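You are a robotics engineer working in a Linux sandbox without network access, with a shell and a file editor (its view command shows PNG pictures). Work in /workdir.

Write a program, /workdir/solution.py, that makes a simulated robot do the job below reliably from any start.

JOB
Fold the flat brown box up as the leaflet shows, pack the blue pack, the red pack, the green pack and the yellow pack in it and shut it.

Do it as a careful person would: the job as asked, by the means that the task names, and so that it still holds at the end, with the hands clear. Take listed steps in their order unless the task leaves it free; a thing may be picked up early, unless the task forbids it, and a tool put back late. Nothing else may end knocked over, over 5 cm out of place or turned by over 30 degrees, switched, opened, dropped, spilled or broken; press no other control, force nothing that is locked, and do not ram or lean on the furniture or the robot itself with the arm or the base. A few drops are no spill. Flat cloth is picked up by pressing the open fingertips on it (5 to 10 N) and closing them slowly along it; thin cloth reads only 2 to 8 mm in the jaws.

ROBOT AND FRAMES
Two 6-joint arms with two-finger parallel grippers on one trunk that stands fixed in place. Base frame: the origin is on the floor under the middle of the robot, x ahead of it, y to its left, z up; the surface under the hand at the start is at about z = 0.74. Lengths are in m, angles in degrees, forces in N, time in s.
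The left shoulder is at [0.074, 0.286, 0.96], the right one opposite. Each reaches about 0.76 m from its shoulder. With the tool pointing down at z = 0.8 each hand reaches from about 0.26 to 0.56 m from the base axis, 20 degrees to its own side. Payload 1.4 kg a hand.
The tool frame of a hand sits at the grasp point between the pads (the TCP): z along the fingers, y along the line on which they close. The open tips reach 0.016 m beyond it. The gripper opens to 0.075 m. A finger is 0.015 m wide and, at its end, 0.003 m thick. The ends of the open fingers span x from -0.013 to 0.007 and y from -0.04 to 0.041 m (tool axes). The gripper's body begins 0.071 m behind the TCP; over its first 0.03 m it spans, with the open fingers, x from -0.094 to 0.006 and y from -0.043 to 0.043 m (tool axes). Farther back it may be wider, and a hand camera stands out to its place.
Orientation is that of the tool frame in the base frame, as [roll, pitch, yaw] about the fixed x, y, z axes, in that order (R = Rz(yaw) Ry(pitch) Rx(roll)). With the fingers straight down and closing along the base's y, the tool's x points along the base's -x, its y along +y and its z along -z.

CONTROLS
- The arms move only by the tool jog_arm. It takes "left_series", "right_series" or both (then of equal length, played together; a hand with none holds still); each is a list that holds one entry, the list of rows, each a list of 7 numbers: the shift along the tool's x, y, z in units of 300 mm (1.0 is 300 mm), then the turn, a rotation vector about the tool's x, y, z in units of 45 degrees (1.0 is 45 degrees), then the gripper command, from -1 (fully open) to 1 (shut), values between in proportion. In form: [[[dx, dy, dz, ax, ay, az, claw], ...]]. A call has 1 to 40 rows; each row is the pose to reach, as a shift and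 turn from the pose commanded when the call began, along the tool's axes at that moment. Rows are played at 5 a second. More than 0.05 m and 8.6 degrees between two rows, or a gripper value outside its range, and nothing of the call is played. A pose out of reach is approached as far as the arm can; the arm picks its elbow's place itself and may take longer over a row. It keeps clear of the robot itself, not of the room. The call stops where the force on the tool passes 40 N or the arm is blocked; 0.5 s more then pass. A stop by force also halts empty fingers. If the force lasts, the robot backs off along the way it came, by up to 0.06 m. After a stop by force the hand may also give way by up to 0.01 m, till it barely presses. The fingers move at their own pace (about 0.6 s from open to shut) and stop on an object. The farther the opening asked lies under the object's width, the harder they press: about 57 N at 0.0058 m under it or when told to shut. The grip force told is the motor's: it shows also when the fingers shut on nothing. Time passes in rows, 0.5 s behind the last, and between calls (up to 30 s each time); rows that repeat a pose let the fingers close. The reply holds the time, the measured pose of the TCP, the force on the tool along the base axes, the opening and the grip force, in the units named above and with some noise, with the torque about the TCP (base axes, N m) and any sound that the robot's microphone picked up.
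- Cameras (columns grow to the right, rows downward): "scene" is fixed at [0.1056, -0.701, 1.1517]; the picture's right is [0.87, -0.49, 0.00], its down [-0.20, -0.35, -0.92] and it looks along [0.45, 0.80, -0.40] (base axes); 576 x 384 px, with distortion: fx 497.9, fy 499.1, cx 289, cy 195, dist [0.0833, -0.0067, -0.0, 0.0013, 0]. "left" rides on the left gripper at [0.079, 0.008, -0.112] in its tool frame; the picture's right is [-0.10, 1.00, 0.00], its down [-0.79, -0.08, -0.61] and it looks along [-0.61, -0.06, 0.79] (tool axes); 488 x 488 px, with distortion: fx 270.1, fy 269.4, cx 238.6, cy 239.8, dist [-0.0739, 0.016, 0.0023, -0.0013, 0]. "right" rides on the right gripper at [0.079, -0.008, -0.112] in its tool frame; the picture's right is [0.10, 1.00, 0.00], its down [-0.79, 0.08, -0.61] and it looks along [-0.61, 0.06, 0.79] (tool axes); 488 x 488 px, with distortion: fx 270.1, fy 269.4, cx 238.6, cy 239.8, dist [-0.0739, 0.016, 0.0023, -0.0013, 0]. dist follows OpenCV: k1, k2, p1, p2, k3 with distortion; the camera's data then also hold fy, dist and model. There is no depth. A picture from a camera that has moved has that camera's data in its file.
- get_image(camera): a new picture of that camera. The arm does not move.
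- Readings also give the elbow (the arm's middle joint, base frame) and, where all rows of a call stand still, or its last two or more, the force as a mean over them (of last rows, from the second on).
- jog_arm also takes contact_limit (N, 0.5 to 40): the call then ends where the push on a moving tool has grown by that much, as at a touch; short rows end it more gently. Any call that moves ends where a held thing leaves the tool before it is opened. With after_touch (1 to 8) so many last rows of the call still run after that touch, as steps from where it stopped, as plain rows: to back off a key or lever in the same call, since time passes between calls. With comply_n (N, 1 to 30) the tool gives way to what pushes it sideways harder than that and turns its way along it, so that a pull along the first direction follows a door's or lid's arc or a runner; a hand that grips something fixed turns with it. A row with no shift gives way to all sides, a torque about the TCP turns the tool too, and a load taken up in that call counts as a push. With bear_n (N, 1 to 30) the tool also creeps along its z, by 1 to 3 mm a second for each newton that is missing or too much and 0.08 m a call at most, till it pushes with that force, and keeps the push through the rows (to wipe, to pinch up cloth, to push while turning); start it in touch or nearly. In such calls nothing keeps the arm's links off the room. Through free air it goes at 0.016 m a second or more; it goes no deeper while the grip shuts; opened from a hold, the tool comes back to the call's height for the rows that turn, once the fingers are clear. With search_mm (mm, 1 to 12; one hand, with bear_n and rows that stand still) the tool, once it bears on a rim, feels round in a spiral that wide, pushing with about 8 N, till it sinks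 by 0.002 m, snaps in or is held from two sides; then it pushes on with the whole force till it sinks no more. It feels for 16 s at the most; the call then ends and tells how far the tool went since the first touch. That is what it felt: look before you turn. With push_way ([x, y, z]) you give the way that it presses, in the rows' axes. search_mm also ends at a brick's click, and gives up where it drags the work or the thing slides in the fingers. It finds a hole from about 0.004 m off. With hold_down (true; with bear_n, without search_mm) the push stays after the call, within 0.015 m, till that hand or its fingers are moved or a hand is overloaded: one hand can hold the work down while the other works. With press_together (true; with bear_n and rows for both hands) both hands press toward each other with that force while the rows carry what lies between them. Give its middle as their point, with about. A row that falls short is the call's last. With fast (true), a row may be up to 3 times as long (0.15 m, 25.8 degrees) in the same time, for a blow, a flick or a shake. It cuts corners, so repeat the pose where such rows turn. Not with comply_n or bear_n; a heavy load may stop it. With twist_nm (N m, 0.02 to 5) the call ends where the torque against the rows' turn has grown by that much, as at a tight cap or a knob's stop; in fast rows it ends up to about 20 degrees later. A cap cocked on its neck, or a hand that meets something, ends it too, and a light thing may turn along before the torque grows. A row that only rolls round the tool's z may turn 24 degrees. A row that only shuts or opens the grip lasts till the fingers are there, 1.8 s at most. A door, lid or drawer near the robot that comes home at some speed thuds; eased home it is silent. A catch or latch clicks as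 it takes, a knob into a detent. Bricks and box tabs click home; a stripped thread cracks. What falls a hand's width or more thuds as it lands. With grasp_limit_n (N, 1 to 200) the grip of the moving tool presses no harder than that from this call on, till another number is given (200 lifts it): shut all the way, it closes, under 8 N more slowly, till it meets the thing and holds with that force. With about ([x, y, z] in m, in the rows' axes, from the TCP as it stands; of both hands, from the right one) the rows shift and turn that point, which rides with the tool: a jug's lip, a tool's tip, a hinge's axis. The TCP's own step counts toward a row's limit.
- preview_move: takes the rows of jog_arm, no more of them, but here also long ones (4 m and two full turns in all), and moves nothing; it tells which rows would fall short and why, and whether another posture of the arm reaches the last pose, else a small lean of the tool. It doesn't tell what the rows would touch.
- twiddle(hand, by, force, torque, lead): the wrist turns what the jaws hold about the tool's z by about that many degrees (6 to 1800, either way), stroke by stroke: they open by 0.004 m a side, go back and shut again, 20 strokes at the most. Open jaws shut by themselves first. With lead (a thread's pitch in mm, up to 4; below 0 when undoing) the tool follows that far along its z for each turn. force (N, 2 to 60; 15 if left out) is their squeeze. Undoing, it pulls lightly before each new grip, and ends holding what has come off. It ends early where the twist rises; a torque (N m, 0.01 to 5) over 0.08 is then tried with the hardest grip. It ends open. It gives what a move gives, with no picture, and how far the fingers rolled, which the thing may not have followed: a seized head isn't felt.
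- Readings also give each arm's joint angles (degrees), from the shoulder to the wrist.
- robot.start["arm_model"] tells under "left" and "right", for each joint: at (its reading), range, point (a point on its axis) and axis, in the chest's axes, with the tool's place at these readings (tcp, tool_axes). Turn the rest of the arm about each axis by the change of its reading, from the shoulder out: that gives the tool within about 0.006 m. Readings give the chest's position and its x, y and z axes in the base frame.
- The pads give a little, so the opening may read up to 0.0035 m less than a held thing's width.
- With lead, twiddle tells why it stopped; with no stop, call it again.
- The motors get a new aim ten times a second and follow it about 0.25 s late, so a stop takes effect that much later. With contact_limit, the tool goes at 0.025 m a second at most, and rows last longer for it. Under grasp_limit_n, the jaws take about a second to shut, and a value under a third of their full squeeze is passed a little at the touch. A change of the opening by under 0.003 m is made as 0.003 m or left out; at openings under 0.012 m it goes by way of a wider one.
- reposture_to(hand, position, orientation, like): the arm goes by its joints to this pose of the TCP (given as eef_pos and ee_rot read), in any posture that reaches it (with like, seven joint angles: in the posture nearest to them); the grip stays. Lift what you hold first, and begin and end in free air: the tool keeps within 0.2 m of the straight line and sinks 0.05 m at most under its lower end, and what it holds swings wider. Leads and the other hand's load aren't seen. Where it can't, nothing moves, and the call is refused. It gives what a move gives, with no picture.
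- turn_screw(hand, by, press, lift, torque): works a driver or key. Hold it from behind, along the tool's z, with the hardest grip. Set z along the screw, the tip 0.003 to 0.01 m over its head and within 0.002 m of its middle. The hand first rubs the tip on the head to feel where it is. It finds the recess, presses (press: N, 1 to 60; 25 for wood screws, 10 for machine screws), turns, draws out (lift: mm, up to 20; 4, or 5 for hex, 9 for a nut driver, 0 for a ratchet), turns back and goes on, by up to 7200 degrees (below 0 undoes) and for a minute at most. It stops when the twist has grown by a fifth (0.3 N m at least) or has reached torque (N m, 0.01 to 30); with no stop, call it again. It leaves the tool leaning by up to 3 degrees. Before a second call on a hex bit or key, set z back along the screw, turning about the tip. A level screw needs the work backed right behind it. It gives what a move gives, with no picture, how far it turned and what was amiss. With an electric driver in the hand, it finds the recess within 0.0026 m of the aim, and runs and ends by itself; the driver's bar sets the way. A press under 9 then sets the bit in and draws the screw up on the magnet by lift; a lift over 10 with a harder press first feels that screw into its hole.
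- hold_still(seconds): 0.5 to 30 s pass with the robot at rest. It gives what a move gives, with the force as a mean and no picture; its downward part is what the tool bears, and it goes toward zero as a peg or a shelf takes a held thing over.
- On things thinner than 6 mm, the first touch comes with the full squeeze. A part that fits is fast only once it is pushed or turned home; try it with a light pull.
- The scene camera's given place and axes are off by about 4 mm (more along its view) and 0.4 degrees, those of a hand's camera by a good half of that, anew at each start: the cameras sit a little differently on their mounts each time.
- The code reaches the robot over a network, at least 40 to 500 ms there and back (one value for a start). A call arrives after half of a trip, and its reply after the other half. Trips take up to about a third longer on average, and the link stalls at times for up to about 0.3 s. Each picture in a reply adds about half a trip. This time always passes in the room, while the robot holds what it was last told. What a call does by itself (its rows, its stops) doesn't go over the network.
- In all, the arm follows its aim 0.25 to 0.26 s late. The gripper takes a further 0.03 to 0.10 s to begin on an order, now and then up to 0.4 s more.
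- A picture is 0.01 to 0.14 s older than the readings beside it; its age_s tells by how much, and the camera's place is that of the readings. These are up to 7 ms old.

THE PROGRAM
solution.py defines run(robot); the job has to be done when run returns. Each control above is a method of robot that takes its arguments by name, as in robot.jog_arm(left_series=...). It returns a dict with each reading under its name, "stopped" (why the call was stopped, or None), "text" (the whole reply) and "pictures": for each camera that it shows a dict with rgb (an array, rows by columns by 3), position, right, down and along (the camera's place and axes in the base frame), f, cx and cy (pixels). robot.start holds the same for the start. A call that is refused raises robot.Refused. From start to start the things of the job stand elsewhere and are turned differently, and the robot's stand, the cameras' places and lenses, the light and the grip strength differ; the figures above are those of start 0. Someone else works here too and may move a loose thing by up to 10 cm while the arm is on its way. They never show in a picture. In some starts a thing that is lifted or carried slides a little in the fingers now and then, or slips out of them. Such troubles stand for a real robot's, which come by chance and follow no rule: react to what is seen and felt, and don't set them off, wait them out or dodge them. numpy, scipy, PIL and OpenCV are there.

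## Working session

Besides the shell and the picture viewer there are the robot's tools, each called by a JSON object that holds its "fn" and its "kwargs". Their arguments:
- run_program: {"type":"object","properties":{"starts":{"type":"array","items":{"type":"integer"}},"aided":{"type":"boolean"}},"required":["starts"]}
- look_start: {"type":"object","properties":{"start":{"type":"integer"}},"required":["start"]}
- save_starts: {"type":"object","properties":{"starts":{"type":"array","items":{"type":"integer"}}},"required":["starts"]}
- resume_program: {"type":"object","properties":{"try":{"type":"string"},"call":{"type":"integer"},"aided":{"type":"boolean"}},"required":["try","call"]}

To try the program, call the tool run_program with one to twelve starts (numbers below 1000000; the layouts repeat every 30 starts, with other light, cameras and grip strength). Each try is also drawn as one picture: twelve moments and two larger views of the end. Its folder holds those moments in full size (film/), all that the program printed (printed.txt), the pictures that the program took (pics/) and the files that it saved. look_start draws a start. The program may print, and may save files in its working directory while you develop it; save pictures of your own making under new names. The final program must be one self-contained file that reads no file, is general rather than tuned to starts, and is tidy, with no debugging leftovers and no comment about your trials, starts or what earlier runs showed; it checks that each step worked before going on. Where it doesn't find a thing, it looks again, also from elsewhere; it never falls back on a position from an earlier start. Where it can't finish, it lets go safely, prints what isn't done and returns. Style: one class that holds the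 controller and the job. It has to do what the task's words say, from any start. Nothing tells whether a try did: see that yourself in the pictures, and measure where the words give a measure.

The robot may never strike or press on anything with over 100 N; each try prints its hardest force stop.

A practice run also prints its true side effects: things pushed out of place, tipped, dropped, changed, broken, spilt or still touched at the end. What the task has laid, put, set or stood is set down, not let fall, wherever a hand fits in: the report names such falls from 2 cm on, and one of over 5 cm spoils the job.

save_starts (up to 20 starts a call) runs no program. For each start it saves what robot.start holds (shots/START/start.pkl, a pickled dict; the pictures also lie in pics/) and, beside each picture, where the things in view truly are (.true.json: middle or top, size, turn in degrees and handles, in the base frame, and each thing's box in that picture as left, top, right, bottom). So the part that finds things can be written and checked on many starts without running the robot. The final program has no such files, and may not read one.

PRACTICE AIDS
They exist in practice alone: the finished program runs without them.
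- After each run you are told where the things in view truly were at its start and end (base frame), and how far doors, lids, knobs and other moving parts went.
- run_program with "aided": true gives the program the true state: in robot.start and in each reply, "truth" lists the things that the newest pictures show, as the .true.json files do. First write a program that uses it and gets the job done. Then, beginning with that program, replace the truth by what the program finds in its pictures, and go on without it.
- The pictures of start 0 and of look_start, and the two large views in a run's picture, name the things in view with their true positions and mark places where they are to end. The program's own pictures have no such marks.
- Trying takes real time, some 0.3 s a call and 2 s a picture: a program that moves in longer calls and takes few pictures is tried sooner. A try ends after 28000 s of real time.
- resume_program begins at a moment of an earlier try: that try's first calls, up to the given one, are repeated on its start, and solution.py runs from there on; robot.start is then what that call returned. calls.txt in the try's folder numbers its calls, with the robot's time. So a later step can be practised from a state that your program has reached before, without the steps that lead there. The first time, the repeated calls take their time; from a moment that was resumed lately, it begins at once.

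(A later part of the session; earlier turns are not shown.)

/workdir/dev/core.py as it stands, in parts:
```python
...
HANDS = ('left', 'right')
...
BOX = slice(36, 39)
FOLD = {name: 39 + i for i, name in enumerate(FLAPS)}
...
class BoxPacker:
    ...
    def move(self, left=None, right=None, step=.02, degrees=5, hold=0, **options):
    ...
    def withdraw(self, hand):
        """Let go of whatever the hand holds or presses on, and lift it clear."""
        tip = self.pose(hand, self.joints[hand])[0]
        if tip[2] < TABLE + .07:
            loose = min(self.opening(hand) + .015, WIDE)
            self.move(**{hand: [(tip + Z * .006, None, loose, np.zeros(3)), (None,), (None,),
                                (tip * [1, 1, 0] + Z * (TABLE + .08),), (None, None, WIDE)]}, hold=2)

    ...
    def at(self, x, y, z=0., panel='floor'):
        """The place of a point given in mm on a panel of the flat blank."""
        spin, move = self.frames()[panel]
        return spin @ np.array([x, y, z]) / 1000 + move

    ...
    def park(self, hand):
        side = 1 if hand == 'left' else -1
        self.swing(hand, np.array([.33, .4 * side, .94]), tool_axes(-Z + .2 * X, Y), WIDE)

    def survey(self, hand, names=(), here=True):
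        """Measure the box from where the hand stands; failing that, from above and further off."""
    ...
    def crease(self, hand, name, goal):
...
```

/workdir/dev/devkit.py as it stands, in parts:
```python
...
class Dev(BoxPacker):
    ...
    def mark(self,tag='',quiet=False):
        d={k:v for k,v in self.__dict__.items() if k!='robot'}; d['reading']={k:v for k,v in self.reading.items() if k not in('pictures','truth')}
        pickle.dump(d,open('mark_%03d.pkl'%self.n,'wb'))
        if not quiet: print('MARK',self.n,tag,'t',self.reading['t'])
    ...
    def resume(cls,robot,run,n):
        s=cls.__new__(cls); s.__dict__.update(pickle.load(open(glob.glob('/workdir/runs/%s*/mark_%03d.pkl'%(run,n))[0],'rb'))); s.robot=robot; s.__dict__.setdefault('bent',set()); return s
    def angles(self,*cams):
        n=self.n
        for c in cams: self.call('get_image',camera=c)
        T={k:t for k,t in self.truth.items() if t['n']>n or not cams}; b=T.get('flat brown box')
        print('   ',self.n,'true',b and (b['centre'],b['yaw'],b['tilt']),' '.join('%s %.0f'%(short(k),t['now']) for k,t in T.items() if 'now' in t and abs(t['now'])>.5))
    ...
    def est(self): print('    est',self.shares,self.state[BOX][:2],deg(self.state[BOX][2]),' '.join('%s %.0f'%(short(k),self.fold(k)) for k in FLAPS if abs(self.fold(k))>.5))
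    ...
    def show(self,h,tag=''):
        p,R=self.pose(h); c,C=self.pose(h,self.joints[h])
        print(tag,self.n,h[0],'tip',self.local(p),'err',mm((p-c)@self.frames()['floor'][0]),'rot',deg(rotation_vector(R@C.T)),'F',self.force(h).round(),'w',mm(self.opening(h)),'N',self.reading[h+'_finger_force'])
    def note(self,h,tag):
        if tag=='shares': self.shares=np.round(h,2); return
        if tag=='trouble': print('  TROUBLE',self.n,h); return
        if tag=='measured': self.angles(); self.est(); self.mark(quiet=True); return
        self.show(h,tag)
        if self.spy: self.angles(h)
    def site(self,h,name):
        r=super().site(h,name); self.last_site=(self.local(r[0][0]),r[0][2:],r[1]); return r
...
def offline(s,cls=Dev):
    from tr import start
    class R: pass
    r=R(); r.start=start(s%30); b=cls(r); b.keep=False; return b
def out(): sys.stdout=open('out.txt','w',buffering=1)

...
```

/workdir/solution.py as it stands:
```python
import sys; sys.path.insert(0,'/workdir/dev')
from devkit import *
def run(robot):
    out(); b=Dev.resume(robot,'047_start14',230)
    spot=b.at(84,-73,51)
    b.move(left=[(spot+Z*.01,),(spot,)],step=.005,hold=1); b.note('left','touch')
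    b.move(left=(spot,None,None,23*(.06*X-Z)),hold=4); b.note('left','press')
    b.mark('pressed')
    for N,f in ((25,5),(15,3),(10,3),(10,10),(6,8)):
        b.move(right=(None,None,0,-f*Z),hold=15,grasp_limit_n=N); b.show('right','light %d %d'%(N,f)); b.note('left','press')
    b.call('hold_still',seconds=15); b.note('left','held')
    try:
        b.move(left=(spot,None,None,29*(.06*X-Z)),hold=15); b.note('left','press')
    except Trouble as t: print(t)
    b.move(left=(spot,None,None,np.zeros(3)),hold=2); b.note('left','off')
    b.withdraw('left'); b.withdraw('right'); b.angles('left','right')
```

{"fn": "resume_program", "kwargs": {"try": "047_start14", "call": 230, "aided": true}}

```text
start 14: the program crashed; ended at 432 s after 7 calls; force stops 0; side effects: kit box front is still touched; kit box roll is still touched; kit box inner is still touched; picture: runs/048_start14/film.png
truly, at the start (base frame, m): flat brown box middle [0.405, 0.094, 0.741], turned -2.0 degrees; blue pack middle [0.277, -0.298, 0.755], turned -61.0 degrees; flat brown box inside top [0.405, 0.095, 0.743], turned -2.0 degrees; red pack middle [0.456, -0.223, 0.754], turned 81.0 degrees; green pack middle [0.317, -0.181, 0.75], turned 179.0 degrees; yellow pack middle [0.385, -0.183, 0.749], turned 22.0 degrees; flat brown box left side middle [0.285, 0.097, 0.741], turned to 0.0 degrees (shut 90.0, open 0.0); flat brown box left front ear middle [0.282, -0.002, 0.741], turned to -0.0 degrees (shut 90.0, open 0.0); flat brown box left back ear middle [0.289, 0.194, 0.741], turned to 0.0 degrees (shut 90.0, open 0.0); flat brown box front wall middle [0.402, -0.003, 0.741], turned to -0.0 degrees (shut 90.0, open 0.0); flat brown box wall top middle [0.401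, -0.029, 0.741], turned to -0.0 degrees (shut 90.0, open 0.0); flat brown box inner wall middle [0.4, -0.054, 0.741], turned to 0.0 degrees (shut 90.0, open 0.0); flat brown box back wall middle [0.408, 0.19, 0.741], turned to -0.0 degrees (shut 90.0, open 0.0); flat brown box left lid wing middle [0.302, 0.288, 0.741], turned to 0.0 degrees (shut 90.0, open 0.0); flat brown box right side middle [0.524, 0.09, 0.741], turned to 0.0 degrees (shut 90.0, open 0.0); flat brown box right front ear middle [0.52, -0.009, 0.741], turned to -0.0 degrees (shut 90.0, open 0.0)
truly, at the end (base frame, m): flat brown box middle [0.406, 0.19, 0.742], turned -1.0 degrees; blue pack middle [0.277, -0.298, 0.755], turned -61.0 degrees; flat brown box inside top [0.406, 0.192, 0.743], turned -1.0 degrees; red pack middle [0.456, -0.223, 0.754], turned 81.0 degrees; green pack middle [0.317, -0.181, 0.75], turned 179.0 degrees; yellow pack middle [0.385, -0.183, 0.749], turned 22.0 degrees; flat brown box left front ear middle [0.337, 0.12, 0.765], turned to 90.0 degrees (shut 90.0, open 0.0); flat brown box right front ear middle [0.474, 0.118, 0.765], turned to 90.0 degrees (shut 90.0, open 0.0); flat brown box wall top middle [0.405, 0.119, 0.788], turned to 60.6 degrees (shut 90.0, open 0.0); flat brown box inner wall middle [0.406, 0.122, 0.768], turned to 118.8 degrees (shut 90.0, open 0.0); flat brown box front wall middle [0.405, 0.116, 0.764], turned to 90.5 degrees (shut 90.0, open 0.0); flat brown box left side middle [0.309, 0.191, 0.764], turned to 87.9 degrees (shut 90.0, open 0.0); flat brown box right side middle [0.504, 0.189, 0.764], turned to 87.9 degrees (shut 90.0, open 0.0); flat brown box left back ear middle [0.335, 0.268, 0.765], turned to 74.2 degrees (shut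 90.0, open 0.0); flat brown box right back ear middle [0.48, 0.265, 0.765], turned to 78.7 degrees (shut 90.0, open 0.0); flat brown box back wall middle [0.408, 0.287, 0.742], turned to -0.1 degrees (shut 90.0, open 0.0)
truly, parts that move: flat brown box left side turns from 90 (shut) to 0 (open) degrees: 0 at the start, 0 to 87.9 on the way, 87.9 at the end; flat brown box left front ear turns from 90 (shut) to 0 (open) degrees: -0 at the start, -0 to 94.8 on the way, 90 at the end; flat brown box left back ear turns from 90 (shut) to 0 (open) degrees: 0 at the start, 0 to 81 on the way, 74.2 at the end; flat brown box front wall turns from 90 (shut) to 0 (open) degrees: -0 at the start, -0 to 91.1 on the way, 90.5 at the end; flat brown box wall top turns from 90 (shut) to 0 (open) degrees: -0 at the start, -0 to 60.6 on the way, 60.6 at the end; flat brown box inner wall turns from 90 (shut) to 0 (open) degrees: 0 at the start, 0 to 124.6 on the way, 118.8 at the end; flat brown box back wall turns from 90 (shut) to 0 (open) degrees: -0 at the start, -0.6 to -0 on the way, -0.1 at the end; flat brown box left lid wing turns from 90 (shut) to 0 (open) degrees: 0 at the start, 0 to 0.1 on the way, 0.1 at the end
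Traceback (most recent call last):
  File "solution.py", line 10, in run
    b.move(right=(None,None,0,-f*Z),hold=15,grasp_limit_n=N); b.show('right','light %d %d'%(N,f)); b.note('left','press')
    ~~~~~~^^^^^^^^^^^^^^^^^^^^^^^^^^^^^^^^^^^^^^^^^^^^^^^^^^
  File "/workdir/dev/core.py", line 272, in move
    return self.play({hand: self.plan(hand, way, counts) for hand, way in ways.items()}, hold, **options)
           ~~~~~~~~~^^^^^^^^^^^^^^^^^^^^^^^^^^^^^^^^^^^^^^^^^^^^^^^^^^^^^^^^^^^^^^^^^^^^^^^^^^^^^^^^^^^^^
  File "/workdir/dev/core.py", line 294, in play
    raise Trouble('a move was cut short: %s' % (reply['stopped'] or 'out of reach'))
core.Trouble: a move was cut short: out of reach
```

```bash
cd /workdir; ./o | cut -c1-220
```

```text
#### /workdir/runs/048_start14
touch 231 l tip [ 83.9 -74.1  52.2] err [0. 0. 0.] rot [0. 0. 0.] F [0. 0. 1.] w 4.0 N 0.1
    232 true ([0.406, 0.19, 0.742], -1.0, 0) LBE 74 BW -1 IW 122 WT 57 LFE 90 FW 91 LS 88 RFE 90 RS 88 RBE 79
press 233 l tip [ 81.5 -74.3  45.6] err [-2.5 -1.3 -5.4] rot [-0.2  0.6 -0.1] F [-1. -1. 25.] w 4.0 N 0.1
    234 true ([0.406, 0.19, 0.742], -1.0, 0) LBE 74 BW -1 IW 122 WT 58 LFE 90 FW 91 LS 88 RFE 90 RS 88 RBE 79
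MARK 234 pressed t 426.8
light 25 5 235 r tip [-54.3 -72.   27.9] err [ 5.7 -0.5  9.9] rot [-0.1 -1.3 -0.3] F [ 0. -1.  8.] w 8.4 N 28.0
press 235 l tip [ 81.8 -74.   45.5] err [-2.2 -1.  -5.5] rot [-0.1  0.5 -0.1] F [-1. -1. 25.] w 4.0 N 0.0
    236 true ([0.406, 0.19, 0.742], -1.0, 0) LBE 74 IW 120 WT 60 LFE 90 FW 91 LS 88 RFE 90 RS 88 RBE 79
  call 237 None ['right hand out of reach, approached as far as the arm can: row 1 (row 1: the arm would meet the other arm; short by 0.005 m and 1.0 degrees)']
    b.move(right=(None,None,0,-f*Z),hold=15,grasp_limit_n=N); b.show('right','light %d %d'%(N,f)); b.note('left','press')
    ~~~~~~^^^^^^^^^^^^^^^^^^^^^^^^^^^^^^^^^^^^^^^^^^^^^^^^^^
  File "/workdir/dev/core.py", line 272, in move
    return self.play({hand: self.plan(hand, way, counts) for hand, way in ways.items()}, hold, **options)
           ~~~~~~~~~^^^^^^^^^^^^^^^^^^^^^^^^^^^^^^^^^^^^^^^^^^^^^^^^^^^^^^^^^^^^^^^^^^^^^^^^^^^^^^^^^^^^^
  File "/workdir/dev/core.py", line 294, in play
    raise Trouble('a move was cut short: %s' % (reply['stopped'] or 'out of reach'))
core.Trouble: a move was cut short: out of reach
```

```bash
cd /workdir; sed -i 's/((25,5),(15,3),(10,3),(10,10),(6,8))/((20,7),(14,7),(10,7),(10,12),(6,12))/' solution.py; sed -i "s/'047_start14',230/'048_start14',234/; /spot+Z\*.01/d; /23\*(.06/d; /mark('pressed')/d" solution.py; cat solution.py
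```

```text
import sys; sys.path.insert(0,'/workdir/dev')
from devkit import *
def run(robot):
    out(); b=Dev.resume(robot,'048_start14',234)
    spot=b.at(84,-73,51)
    for N,f in ((20,7),(14,7),(10,7),(10,12),(6,12)):
        b.move(right=(None,None,0,-f*Z),hold=15,grasp_limit_n=N); b.show('right','light %d %d'%(N,f)); b.note('left','press')
    b.call('hold_still',seconds=15); b.note('left','held')
    try:
        b.move(left=(spot,None,None,29*(.06*X-Z)),hold=15); b.note('left','press')
    except Trouble as t: print(t)
    b.move(left=(spot,None,None,np.zeros(3)),hold=2); b.note('left','off')
    b.withdraw('left'); b.withdraw('right'); b.angles('left','right')
```

{"fn": "resume_program", "kwargs": {"try": "048_start14", "call": 234, "aided": true}}

```text
start 14: the program crashed; ended at 473 s after 18 calls; force stops 0; side effects: none; picture: runs/049_start14/film.png
truly, at the start (base frame, m): flat brown box middle [0.405, 0.094, 0.741], turned -2.0 degrees; blue pack middle [0.277, -0.298, 0.755], turned -61.0 degrees; flat brown box inside top [0.405, 0.095, 0.743], turned -2.0 degrees; red pack middle [0.456, -0.223, 0.754], turned 81.0 degrees; green pack middle [0.317, -0.181, 0.75], turned 179.0 degrees; yellow pack middle [0.385, -0.183, 0.749], turned 22.0 degrees; flat brown box left side middle [0.285, 0.097, 0.741], turned to 0.0 degrees (shut 90.0, open 0.0); flat brown box left front ear middle [0.282, -0.002, 0.741], turned to -0.0 degrees (shut 90.0, open 0.0); flat brown box left back ear middle [0.289, 0.194, 0.741], turned to 0.0 degrees (shut 90.0, open 0.0); flat brown box front wall middle [0.402, -0.003, 0.741], turned to -0.0 degrees (shut 90.0, open 0.0); flat brown box wall top middle [0.401, -0.029, 0.741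], turned to -0.0 degrees (shut 90.0, open 0.0); flat brown box inner wall middle [0.4, -0.054, 0.741], turned to 0.0 degrees (shut 90.0, open 0.0); flat brown box back wall middle [0.408, 0.19, 0.741], turned to -0.0 degrees (shut 90.0, open 0.0); flat brown box left lid wing middle [0.302, 0.288, 0.741], turned to 0.0 degrees (shut 90.0, open 0.0); flat brown box right side middle [0.524, 0.09, 0.741], turned to 0.0 degrees (shut 90.0, open 0.0); flat brown box right front ear middle [0.52, -0.009, 0.741], turned to -0.0 degrees (shut 90.0, open 0.0)
truly, at the end (base frame, m): flat brown box middle [0.406, 0.189, 0.742], turned -1.0 degrees; blue pack middle [0.277, -0.298, 0.755], turned -61.0 degrees; flat brown box inside top [0.406, 0.191, 0.743], turned -1.0 degrees; red pack middle [0.456, -0.223, 0.754], turned 81.0 degrees; green pack middle [0.317, -0.181, 0.75], turned 179.0 degrees; yellow pack middle [0.385, -0.183, 0.749], turned 22.0 degrees; flat brown box left front ear middle [0.337, 0.119, 0.764], turned to 89.6 degrees (shut 90.0, open 0.0); flat brown box right front ear middle [0.474, 0.118, 0.764], turned to 89.6 degrees (shut 90.0, open 0.0); flat brown box wall top middle [0.405, 0.118, 0.787], turned to 87.7 degrees (shut 90.0, open 0.0); flat brown box inner wall middle [0.405, 0.122, 0.765], turned to 91.4 degrees (shut 90.0, open 0.0); flat brown box front wall middle [0.405, 0.115, 0.764], turned to 89.3 degrees (shut 90.0, open 0.0); flat brown box left side middle [0.309, 0.191, 0.764], turned to 89.2 degrees (shut 90.0, open 0.0); flat brown box right side middle [0.503, 0.188, 0.764], turned to 89.2 degrees (shut 90.0, open 0.0); flat brown box left back ear middle [0.335, 0.268, 0.764], turned to 74.2 degrees (shut 90.0, open 0.0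); flat brown box right back ear middle [0.479, 0.264, 0.764], turned to 78.7 degrees (shut 90.0, open 0.0); flat brown box back wall middle [0.407, 0.286, 0.742], turned to 0.0 degrees (shut 90.0, open 0.0)
truly, parts that move: flat brown box left side turns from 90 (shut) to 0 (open) degrees: 0 at the start, 0 to 89.2 on the way, 89.2 at the end; flat brown box left front ear turns from 90 (shut) to 0 (open) degrees: -0 at the start, -0 to 90 on the way, 89.6 at the end; flat brown box left back ear turns from 90 (shut) to 0 (open) degrees: 0 at the start, 0 to 74.2 on the way, 74.2 at the end; flat brown box front wall turns from 90 (shut) to 0 (open) degrees: -0 at the start, -0 to 90.7 on the way, 89.3 at the end; flat brown box wall top turns from 90 (shut) to 0 (open) degrees: -0 at the start, -0 to 89.6 on the way, 87.7 at the end; flat brown box inner wall turns from 90 (shut) to 0 (open) degrees: 0 at the start, 0 to 122.3 on the way, 91.4 at the end; flat brown box back wall turns from 90 (shut) to 0 (open) degrees: -0 at the start, -0.6 to -0 on the way, 0 at the end; flat brown box left lid wing turns from 90 (shut) to 0 (open) degrees: 0 at the start, 0 to 0 on the way, 0 at the end
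Traceback (most recent call last):
  File "solution.py", line 13, in run
    b.withdraw('left'); b.withdraw('right'); b.angles('left','right')
                        ~~~~~~~~~~^^^^^^^^^
  File "/workdir/dev/core.py", line 344, in withdraw
    self.move(**{hand: [(tip + Z * .006, None, loose, np.zeros(3)), (None,), (None,),
    ~~~~~~~~~^^^^^^^^^^^^^^^^^^^^^^^^^^^^^^^^^^^^^^^^^^^^^^^^^^^^^^^^^^^^^^^^^^^^^^^^
  File "/workdir/dev/core.py", line 272, in move
    return self.play({hand: self.plan(hand, way, counts) for hand, way in ways.items()}, hold, **options)
           ~~~~~~~~~^^^^^^^^^^^^^^^^^^^^^^^^^^^^^^^^^^^^^^^^^^^^^^^^^^^^^^^^^^^^^^^^^^^^^^^^^^^^^^^^^^^^^
  File "/workdir/dev/core.py", line 294, in play
    raise Trouble('a move was cut short: %s' % (reply['stopped'] or 'out of reach'))
core.Trouble: a move was cut short: out of reach
```

```bash
cd /workdir; ./o | cut -c1-220
```

```text
#### /workdir/runs/049_start14
light 20 7 235 r tip [-54.6 -72.2  27.6] err [ 5.4 -0.7  9.6] rot [-0.1 -1.3 -0.3] F [ 1. -1.  9.] w 8.4 N 22.8
press 235 l tip [ 81.5 -73.9  45.4] err [-2.5 -0.9 -5.6] rot [-0.1  0.5 -0.1] F [-1. -1. 25.] w 4.0 N 0.1
    236 true ([0.406, 0.19, 0.742], -1.0, 0) LBE 74 IW 119 WT 60 LFE 90 FW 90 LS 88 RFE 90 RS 88 RBE 79
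light 14 7 237 r tip [-54.7 -72.4  27.1] err [ 5.3 -0.9  9.1] rot [-0.1 -1.3 -0.3] F [ 0. -1.  9.] w 8.7 N 17.3
press 237 l tip [ 81.7 -73.8  45.3] err [-2.3 -0.8 -5.7] rot [-0.1  0.4 -0.1] F [-1. -1. 25.] w 4.0 N 0.1
    238 true ([0.406, 0.19, 0.742], -1.0, 0) LBE 74 IW 116 WT 64 LFE 90 FW 90 LS 88 RFE 90 RS 88 RBE 79
  call 239 None ['heard: click, click']
light 10 7 239 r tip [-54.6 -72.1  25.6] err [ 5.4 -0.6  7.6] rot [-0.2 -1.4 -0.2] F [ 1. -0.  9.] w 9.1 N 13.2
press 239 l tip [ 82.  -73.3  44. ] err [-2.  -0.3 -7. ] rot [-0.   0.3 -0.1] F [-1. -0. 23.] w 4.0 N 0.0
    240 true ([0.406, 0.19, 0.742], -1.0, 0) LBE 74 IW 101 WT 80 LFE 90 FW 90 LS 89 RFE 90 RS 89 RBE 79
light 10 12 241 r tip [-55.1 -72.5  24.3] err [ 4.9 -1.   6.3] rot [-0.3 -1.3 -0.4] F [ 0. -1. 13.] w 9.3 N 13.2
press 241 l tip [ 82.1 -73.1  43.8] err [-1.9 -0.1 -7.2] rot [-0.   0.3  0. ] F [-1. -1. 23.] w 4.0 N 0.0
    242 true ([0.406, 0.19, 0.742], -1.0, 0) LBE 74 IW 99 WT 81 LFE 90 FW 90 LS 89 RFE 90 RS 89 RBE 79
light 6 12 243 r tip [-56.1 -73.   12.9] err [ 3.9 -1.5 -5.1] rot [-0.7 -1.  -0.3] F [ 1.  0. 10.] w 9.5 N 6.4
press 243 l tip [ 82.  -72.9  43.2] err [-2.   0.1 -7.8] rot [-0.   0.3 -0.1] F [-2. -1. 22.] w 4.0 N 0.0
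    244 true ([0.406, 0.19, 0.742], -1.0, 0) LBE 74 IW 92 WT 88 LFE 90 FW 90 LS 89 RFE 90 RS 89 RBE 79
held 245 l tip [ 82.1 -72.8  43. ] err [-1.9  0.2 -8. ] rot [-0.   0.3 -0.1] F [-2. -1. 24.] w 4.0 N 0.0
    246 true ([0.406, 0.19, 0.742], -1.0, 0) LBE 74 IW 91 WT 89 LFE 90 FW 90 LS 89 RFE 90 RS 89 RBE 79
press 247 l tip [ 80.7 -72.1  41. ] err [ -3.3   0.9 -10. ] rot [ 0.1  0.7 -0.1] F [-3. -1. 28.] w 4.0 N 0.0
    248 true ([0.406, 0.19, 0.742], -1.0, 0) LBE 74 IW 91 WT 90 LFE 90 FW 90 LS 89 RFE 90 RS 89 RBE 79
off 249 l tip [ 83.4 -71.7  46.5] err [0. 0. 0.] rot [0. 0. 0.] F [-1. -1.  5.] w 4.0 N 0.2
    250 true ([0.407, 0.19, 0.742], -1.0, 0) LBE 74 IW 91 WT 90 LFE 90 FW 90 LS 89 RFE 90 RS 89 RBE 79
  call 252 None ['right hand out of reach, approached as far as the arm can: row 7 (row 7: the arm would meet the other arm; short by 0.004 m and 0.0 degrees)']
                        (tip * [1, 1, 0] + Z * (TABLE + .08),), (None, None, WIDE)]}, hold=2)
                        ^^^^^^^^^^^^^^^^^^^^^^^^^^^^^^^^^^^^^^^^^^^^^^^^^^^^^^^^^^^^^^^^^^^^^
  File "/workdir/dev/core.py", line 272, in move
    return self.play({hand: self.plan(hand, way, counts) for hand, way in ways.items()}, hold, **options)
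           ~~~~~~~~~^^^^^^^^^^^^^^^^^^^^^^^^^^^^^^^^^^^^^^^^^^^^^^^^^^^^^^^^^^^^^^^^^^^^^^^^^^^^^^^^^^^^^
  File "/workdir/dev/core.py", line 294, in play
    raise Trouble('a move was cut short: %s' % (reply['stopped'] or 'out of reach'))
core.Trouble: a move was cut short: out of reach
```

```bash
cd /workdir; cat > solution.py <<'E'
import sys; sys.path.insert(0,'/workdir/dev')
from devkit import *
def run(robot):
    out(); b=Dev.resume(robot,'048_start14',234)
    spot=b.at(84,-73,51)
    b.move(right=(None,None,0,-14*Z),hold=15,grasp_limit_n=7); b.show('right','light'); b.note('left','press')
    b.withdraw('left'); b.park('left'); b.withdraw('right'); b.park('right')
    for k,a in (('front wall',90),('wall top',90),('inner wall',90),('left side',89),('right side',89),('left front ear',90),('right front ear',90)): b.state[FOLD[k]]=np.radians(a); b.bent.discard(k)
    b.survey('left',here=False); b.angles(); b.est(); b.mark('locked')
    for name in ('left lid wing','right lid wing','lid flap'):
        print('==',name)
        try: b.crease('left',name,88)
        except Trouble as t: print('FAILED',t)
        print(b.last_site); b.mark(name)
E
python3 - <<'E'
import sys; sys.path.insert(0,'/workdir/dev')
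from devkit import *
b=offline(14)
for x in (.38,.41,.43):
  for y in (.16,.19,.22,.25,.28):
    b.state[BOX]=x,y,0; b.near,b.far=HANDS; row=[]
    for n in ('left lid wing','right lid wing','lid flap'):
        try: b.site('left',n); row.append(str(b.last_site))
        except Trouble: row.append('---')
    print(x,y,row)
E
```

```text
0.38 0.16 ['(array([-92., 200.,   0.]), (1, 0), 36)', '(array([ 92., 200.,   0.]), (1, 0), 36)', '(array([  0., 257.,   0.]), (1, 0), 36)']
0.38 0.19 ['(array([-92., 200.,   0.]), (1, 0), 36)', '(array([ 92., 200.,   0.]), (1, 0), 36)', '(array([  0., 257.,   0.]), (1, 0), 36)']
0.38 0.22 ['(array([-92., 200.,   0.]), (1, 0), 36)', '(array([ 92., 200.,   0.]), (1, 0), 36)', '(array([  0., 257.,   0.]), (1, 0), 36)']
0.38 0.25 ['(array([-92., 200.,   0.]), (1, 0), 36)', '(array([ 92., 200.,   0.]), (1, 0), 36)', '(array([  0., 257.,   0.]), (1, 0), 36)']
0.38 0.28 ['(array([-92., 200.,   0.]), (1, 0), 36)', '(array([ 92., 200.,   0.]), (1, 0), 36)', '(array([  0., 257.,   0.]), (1, 0), 36)']
0.41 0.16 ['(array([-92., 200.,   0.]), (1, 0), 36)', '(array([ 92., 200.,   0.]), (1, 0), 36)', '(array([  0., 257.,   0.]), (1, 0), 36)']
0.41 0.19 ['(array([-92., 200.,   0.]), (1, 0), 36)', '(array([ 92., 200.,   0.]), (1, 0), 36)', '(array([  0., 257.,   0.]), (1, 0), 36)']
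0.41 0.22 ['(array([-92., 200.,   0.]), (1, 0), 36)', '(array([ 92., 200.,   0.]), (1, 0), 36)', '(array([  0., 257.,   0.]), (1, 0), 36)']
0.41 0.25 ['(array([-92., 200.,   0.]), (1, 0), 36)', '(array([ 92., 200.,   0.]), (1, 0), 36)', '(array([  0., 257.,   0.]), (1, 0), 36)']
0.41 0.28 ['(array([-92., 200.,   0.]), (1, 0), 36)', '(array([ 92., 200.,   0.]), (1, 0), 36)', '(array([  0., 257.,   0.]), (1, 0), 36)']
0.43 0.16 ['(array([-92., 200.,   0.]), (1, 0), 36)', '(array([ 92., 200.,   0.]), (1, 0), 36)', '(array([  0., 257.,   0.]), (1, 0), 36)']
0.43 0.19 ['(array([-92., 200.,   0.]), (1, 0), 36)', '(array([ 92., 200.,   0.]), (1, 0), 36)', '(array([  0., 257.,   0.]), (1, 0), 36)']
0.43 0.22 ['(array([-92., 200.,   0.]), (1, 0), 36)', '(array([ 92., 200.,   0.]), (1, 0), 36)', '(array([  0., 257.,   0.]), (1, 0), 36)']
0.43 0.25 ['(array([-92., 200.,   0.]), (1, 0), 36)', '(array([ 92., 200.,   0.]), (1, 0), 36)', '(array([  0., 257.,   0.]), (1, 0), 36)']
0.43 0.28 ['(array([-92., 185.,   0.]), (1, 0), 36)', '(array([ 92., 200.,   0.]), (1, 0), 36)', '(array([  0., 257.,   0.]), (1, 0), 36)']
```

{"fn": "resume_program", "kwargs": {"try": "048_start14", "call": 234, "aided": true}}

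```text
start 14: the program ran to its end; ended at 592 s after 84 calls; force stops 0; side effects: none; picture: runs/050_start14/film.png
truly, at the start (base frame, m): flat brown box middle [0.405, 0.094, 0.741], turned -2.0 degrees; blue pack middle [0.277, -0.298, 0.755], turned -61.0 degrees; flat brown box inside top [0.405, 0.095, 0.743], turned -2.0 degrees; red pack middle [0.456, -0.223, 0.754], turned 81.0 degrees; green pack middle [0.317, -0.181, 0.75], turned 179.0 degrees; yellow pack middle [0.385, -0.183, 0.749], turned 22.0 degrees; flat brown box left side middle [0.285, 0.097, 0.741], turned to 0.0 degrees (shut 90.0, open 0.0); flat brown box left front ear middle [0.282, -0.002, 0.741], turned to -0.0 degrees (shut 90.0, open 0.0); flat brown box left back ear middle [0.289, 0.194, 0.741], turned to 0.0 degrees (shut 90.0, open 0.0); flat brown box front wall middle [0.402, -0.003, 0.741], turned to -0.0 degrees (shut 90.0, open 0.0); flat brown box wall top middle [0.401, -0.029, 0.741], turned to -0.0 degrees (shut 90.0, open 0.0); flat brown box inner wall middle [0.4, -0.054, 0.741], turned to 0.0 degrees (shut 90.0, open 0.0); flat brown box back wall middle [0.408, 0.19, 0.741], turned to -0.0 degrees (shut 90.0, open 0.0); flat brown box left lid wing middle [0.302, 0.288, 0.741], turned to 0.0 degrees (shut 90.0, open 0.0); flat brown box right side middle [0.524, 0.09, 0.741], turned to 0.0 degrees (shut 90.0, open 0.0); flat brown box right front ear middle [0.52, -0.009, 0.741], turned to -0.0 degrees (shut 90.0, open 0.0)
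truly, at the end (base frame, m): flat brown box middle [0.412, 0.194, 0.742], turned -1.0 degrees; blue pack middle [0.277, -0.298, 0.755], turned -61.0 degrees; red pack middle [0.456, -0.223, 0.754], turned 81.0 degrees; green pack middle [0.317, -0.181, 0.75], turned 179.0 degrees; yellow pack middle [0.385, -0.183, 0.749], turned 22.0 degrees; flat brown box lid flap middle [0.416, 0.447, 0.759], turned to 101.0 degrees (shut 90.0, open 0.0); flat brown box lid middle [0.415, 0.382, 0.741], turned to 0.0 degrees (shut 90.0, open 0.0); flat brown box left lid wing middle [0.326, 0.387, 0.758], turned to 100.3 degrees (shut 90.0, open 0.0); flat brown box right lid wing middle [0.504, 0.383, 0.758], turned to 98.6 degrees (shut 90.0, open 0.0); flat brown box back wall middle [0.413, 0.291, 0.742], turned to -0.0 degrees (shut 90.0, open 0.0); flat brown box left back ear middle [0.341, 0.273, 0.764], turned to 74.2 degrees (shut 90.0, open 0.0); flat brown box right back ear middle [0.485, 0.268, 0.764], turned to 78.7 degrees (shut 90.0, open 0.0); flat brown box left side middle [0.315, 0.196, 0.764], turned to 89.1 degrees (shut 90.0, open 0.0); flat brown box right side middle [0.508, 0.192, 0.764], turned to 89.1 degrees (shut 90.0, open 0.0); flat brown box wall top middle [0.41, 0.123, 0.787], turned to 86.1 degrees (shut 90.0, open 0.0); flat brown box front wall middle [0.41, 0.119, 0.764], turned to 89.4 degrees (shut 90.0, open 0.0)
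truly, parts that move: flat brown box left side turns from 90 (shut) to 0 (open) degrees: 0 at the start, 0 to 89.1 on the way, 89.1 at the end; flat brown box left front ear turns from 90 (shut) to 0 (open) degrees: -0 at the start, -0 to 90 on the way, 89.6 at the end; flat brown box left back ear turns from 90 (shut) to 0 (open) degrees: 0 at the start, 0 to 74.2 on the way, 74.2 at the end; flat brown box front wall turns from 90 (shut) to 0 (open) degrees: -0 at the start, -0 to 90.7 on the way, 89.4 at the end; flat brown box wall top turns from 90 (shut) to 0 (open) degrees: -0 at the start, -0 to 88 on the way, 86.1 at the end; flat brown box inner wall turns from 90 (shut) to 0 (open) degrees: 0 at the start, 0 to 122.3 on the way, 93 at the end; flat brown box back wall turns from 90 (shut) to 0 (open) degrees: -0 at the start, -0.6 to -0 on the way, -0 at the end; flat brown box left lid wing turns from 90 (shut) to 0 (open) degrees: 0 at the start, 0 to 172 on the way, 100.3 at the end
```

```bash
cd /workdir; ./o | cut -c1-220 | sed 's/LFE 90 FW 89 LS 89 RFE 90 RS 89//'
```

```text
#### /workdir/runs/050_start14
  call 235 None ['heard: click, click']
light 235 r tip [-57.1 -73.5   8.9] err [ 2.9 -2.  -9.1] rot [-0.7 -0.7 -0.2] F [ 1.  1. 10.] w 9.3 N 6.6
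press 235 l tip [ 82.  -73.1  43.4] err [-2.  -0.1 -7.6] rot [-0.   0.3 -0.1] F [-1. -1. 23.] w 4.0 N 0.0
    236 true ([0.406, 0.19, 0.742], -1.0, 0) LBE 74 IW 95 WT 85 LFE 90 FW 90 LS 89 RFE 90 RS 89 RBE 79
    243 true ([0.406, 0.189, 0.742], -1.0, 0) LBE 74 IW 93 WT 86  RBE 79
    est [0.9  0.93] [0.405  0.1885] -0.4 FW 90 WT 90 IW 180 LS 89 LFE 90 LBE 80 RS 89 RFE 90 RBE 78
MARK 243 locked t 447.6
== left lid wing
top 246 l tip [-87.6 202.4  12.5] err [-4.5  2.4 -6.7] rot [0.8 1.1 0.1] F [-6.  0. 28.] w 45.8 N 9.2
    247 true ([0.408, 0.189, 0.742], -1.0, 0) LLW 59 LBE 74 LFE 90 LS 89 RS 89 RBE 79
    250 true ([0.409, 0.187, 0.742], -1.0, 0) LLW 31 LBE 74 IW 93 WT 86  RBE 79
    est [0.93 0.9 ] [0.4067 0.19  ] -1.0 FW 90 WT 90 IW 180 LS 89 LFE 90 LBE 80 LLW 26 RS 89 RFE 90 RBE 78
top 252 l tip [-64.7 201.9   1.7] err [ 14.6   1.9 -17.6] rot [ 1.2 -3.3  0.8] F [-5. -0. 25.] w 11.2 N 9.2
    253 true ([0.408, 0.188, 0.742], -1.0, 0) LLW 160 LBE 74 LFE 90 LS 89 RS 89 RBE 79
    256 true ([0.408, 0.187, 0.742], -1.0, 0) LLW 81 LBE 74 IW 93 WT 86  RBE 79
    est [0.95 0.9 ] [0.4058 0.1888] -1.0 FW 90 WT 90 IW 180 LS 89 LFE 90 LBE 80 LLW 83 RS 89 RFE 90 RBE 78
closed 258 l tip [-57.8 199.1   2.4] err [-2.  -0.9 -4.4] rot [-0.5  0.5  1.1] F [-7.  1. 26.] w 18.4 N 0.2
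    259 true ([0.408, 0.187, 0.742], -1.0, 0) LLW 160 LBE 74 LFE 90 LS 89 RS 89 RBE 79
flat 260 l tip [-57.8 198.    2.2] err [-1.5 -2.  -3.4] rot [0.2 0.1 0.9] F [-4.  1. 24.] w 18.1 N 0.0
    261 true ([0.408, 0.187, 0.742], -1.0, 0) LLW 166 LBE 74 LFE 90 LS 89 RS 89 RBE 79
flat 262 l tip [-59.1 198.6   1.1] err [-2.6 -1.4 -3.2] rot [ 0.3 -0.   0.9] F [-4.  0. 24.] w 18.1 N 0.1
    263 true ([0.408, 0.187, 0.742], -1.0, 0) LLW 172 LBE 74 LFE 90 LS 89 RS 89 RBE 79
flat 264 l tip [-59.  198.7   2.1] err [-2.4 -1.3 -1.2] rot [0.5 0.5 0.7] F [-3.  1. 24.] w 19.8 N 2.4
    265 true ([0.408, 0.187, 0.742], -1.0, 0) LLW 172 LBE 74 LFE 90 LS 89 RS 89 RBE 79
    268 true ([0.408, 0.187, 0.742], -1.0, 0) LLW 100 LBE 74 IW 93 WT 86  RBE 79
    est [0.98 0.93] [0.4069 0.1891] -0.6 FW 90 WT 90 IW 180 LS 89 LFE 90 LBE 80 LLW 103 RS 89 RFE 90 RBE 78
(array([-92., 200.,   0.]), (1, 0), 36)
MARK 268 left lid wing t 495.4
== right lid wing
top 271 l tip [ 61.6 197.2  -0.1] err [-21.5  -2.8 -19.3] rot [-1.2  4.5  0.2] F [ 5.  1. 20.] w 25.3 N 0.1
    272 true ([0.41, 0.188, 0.742], -1.0, 0) LLW 100 LBE 74 RLW 21 IW 93 LS 89 RS 89 RBE 79
    275 true ([0.41, 0.188, 0.742], -1.0, 0) LLW 100 LBE 74 RLW 21 IW 93 WT 86  RBE 79
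    est [0.81 0.93] [0.4103 0.1887] -1.0 FW 90 WT 90 IW 180 LS 89 LFE 90 LBE 80 LLW 101 RS 89 RFE 90 RBE 78 RLW 20
top 277 l tip [ 63.2 196.8   1.8] err [-17.6  -3.2 -17.4] rot [-1.5  3.7 -0. ] F [ 6.  2. 18.] w 24.9 N 0.0
    278 true ([0.412, 0.188, 0.742], -1.0, 0) LLW 100 LBE 74 RLW 123 IW 93 LS 89 RS 89 RBE 79
    281 true ([0.412, 0.189, 0.742], -2.0, 0) LLW 100 LBE 74 RLW 64 IW 93 WT 86  RBE 79
    est [0.8  0.93] [0.4118 0.1902] -1.3 FW 90 WT 90 IW 180 LS 89 LFE 90 LBE 80 LLW 101 RS 89 RFE 90 RBE 77 RLW 65
closed 283 l tip [ 50.9 197.4   1. ] err [-4.8 -2.6 -5.9] rot [-0.9  0.8  0.1] F [ 4.  0. 21.] w 19.4 N 0.1
    284 true ([0.411, 0.188, 0.742], -1.0, 0) LLW 100 LBE 74 RLW 154 IW 93 LS 89 RS 89 RBE 79
flat 285 l tip [ 49.7 196.4  -4.5] err [ -6.5  -3.6 -10.1] rot [-1.4  1.8  0. ] F [ 1. -0. 25.] w 18.8 N 0.0
    286 true ([0.411, 0.188, 0.742], -1.0, 0) LLW 100 LBE 74 RLW 161 IW 93 LS 89 RS 89 RBE 79
flat 287 l tip [ 51.1 196.2  -5.9] err [ -5.4  -3.8 -10.2] rot [-1.7  1.6  0.1] F [ 1. -0. 25.] w 18.8 N 0.0
    288 true ([0.411, 0.188, 0.742], -1.0, 0) LLW 100 LBE 74 RLW 169 IW 93 LS 89 RS 89 RBE 79
flat 289 l tip [ 52.  196.5  -5.1] err [-4.5 -3.5 -8.4] rot [-1.5  0.8  0.4] F [-1.  0. 25.] w 19.9 N 0.8
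    290 true ([0.411, 0.188, 0.742], -1.0, 0) LLW 100 LBE 74 RLW 172 IW 93 LS 89 RS 89 RBE 79
    293 true ([0.41, 0.188, 0.742], -1.0, 0) LLW 100 LBE 74 RLW 99 IW 93 WT 86  RBE 79
    est [0.82 0.93] [0.4102 0.1895] -0.7 FW 90 WT 90 IW 180 LS 89 LFE 90 LBE 80 LLW 101 RS 89 RFE 90 RBE 77 RLW 100
(array([ 92., 200.,   0.]), (1, 0), 36)
MARK 293 right lid wing t 543.6
== lid flap
top 296 l tip [ -0.8 234.7   4.4] err [ -0.8 -13.3 -14.8] rot [-3.5 -0.8  0.2] F [-1.  2. 30.] w 18.8 N 0.0
    297 true ([0.411, 0.191, 0.742], -1.0, 0) LF 27 LLW 100 LBE 74 RLW 99 IW 93 LS 89 RS 89 RBE 79
    300 true ([0.411, 0.191, 0.742], -1.0, 0) LF 27 LLW 100 LBE 74 RLW 99 IW 93 WT 86  RBE 79
    est [0.95 0.94] [0.4106 0.1916] -0.8 FW 90 WT 90 IW 180 LF 27 LS 89 LFE 90 LBE 80 LLW 103 RS 89 RFE 90 RBE 77 RLW 99
top 302 l tip [ -0.4 228.4   3.6] err [ -0.4 -15.5 -15.6] rot [-3.5 -0.9  0.1] F [-1.  1. 28.] w 15.2 N 0.0
    303 true ([0.411, 0.194, 0.742], -1.0, 0) LF 160 LLW 100 LBE 74 RLW 99 IW 93 LS 89 RS 89 RBE 79
    306 true ([0.411, 0.194, 0.742], -1.0, 0) LF 82 LLW 100 LBE 74 RLW 99 IW 93 WT 86  RBE 79
    est [1.01 0.95] [0.4105 0.1944] -0.7 FW 90 WT 90 IW 180 LF 85 LS 89 LFE 90 LBE 80 LLW 103 RS 89 RFE 90 RBE 77 RLW 98
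closed 308 l tip [ -0.4 218.    2.5] err [-0.4 -2.9 -4.3] rot [-1.1 -0.2  0. ] F [-1.  3. 29.] w 18.1 N 0.0
    309 true ([0.412, 0.194, 0.742], -1.0, 0) LF 164 LLW 100 LBE 74 RLW 99 IW 93 LS 89 RS 89 RBE 79
flat 310 l tip [  0.3 216.8   1. ] err [ 0.3 -4.5 -4.5] rot [-1.4 -0.1  0.1] F [-1.  3. 23.] w 17.7 N 0.1
    311 true ([0.412, 0.194, 0.742], -1.0, 0) LF 169 LLW 100 LBE 74 RLW 99 IW 93 LS 89 RS 89 RBE 79
flat 312 l tip [  0.3 217.2   0.6] err [ 0.3 -4.5 -3.7] rot [0.1 0.3 0.2] F [-2.  1. 26.] w 19.2 N 2.8
    313 true ([0.412, 0.194, 0.742], -1.0, 0) LF 172 LLW 100 LBE 74 RLW 99 IW 93 LS 89 RS 89 RBE 79
flat 314 l tip [  0.3 217.9   1.6] err [ 0.3 -3.8 -1.7] rot [0.3 0.7 0.1] F [-2.  1. 27.] w 19.0 N 1.4
    315 true ([0.412, 0.194, 0.742], -1.0, 0) LF 172 LLW 100 LBE 74 RLW 99 IW 93 LS 89 RS 89 RBE 79
    318 true ([0.412, 0.194, 0.742], -1.0, 0) LF 101 LLW 100 LBE 74 RLW 99 IW 93 WT 86  RBE 79
    est [0.91 0.96] [0.4113 0.194 ] -0.7 FW 90 WT 90 IW 180 LF 102 LS 89 LFE 90 LBE 80 LLW 104 RS 89 RFE 90 RBE 78 RLW 98
(array([  0., 257.,   0.]), (1, 0), 36)
MARK 318 lid flap t 591.4
```

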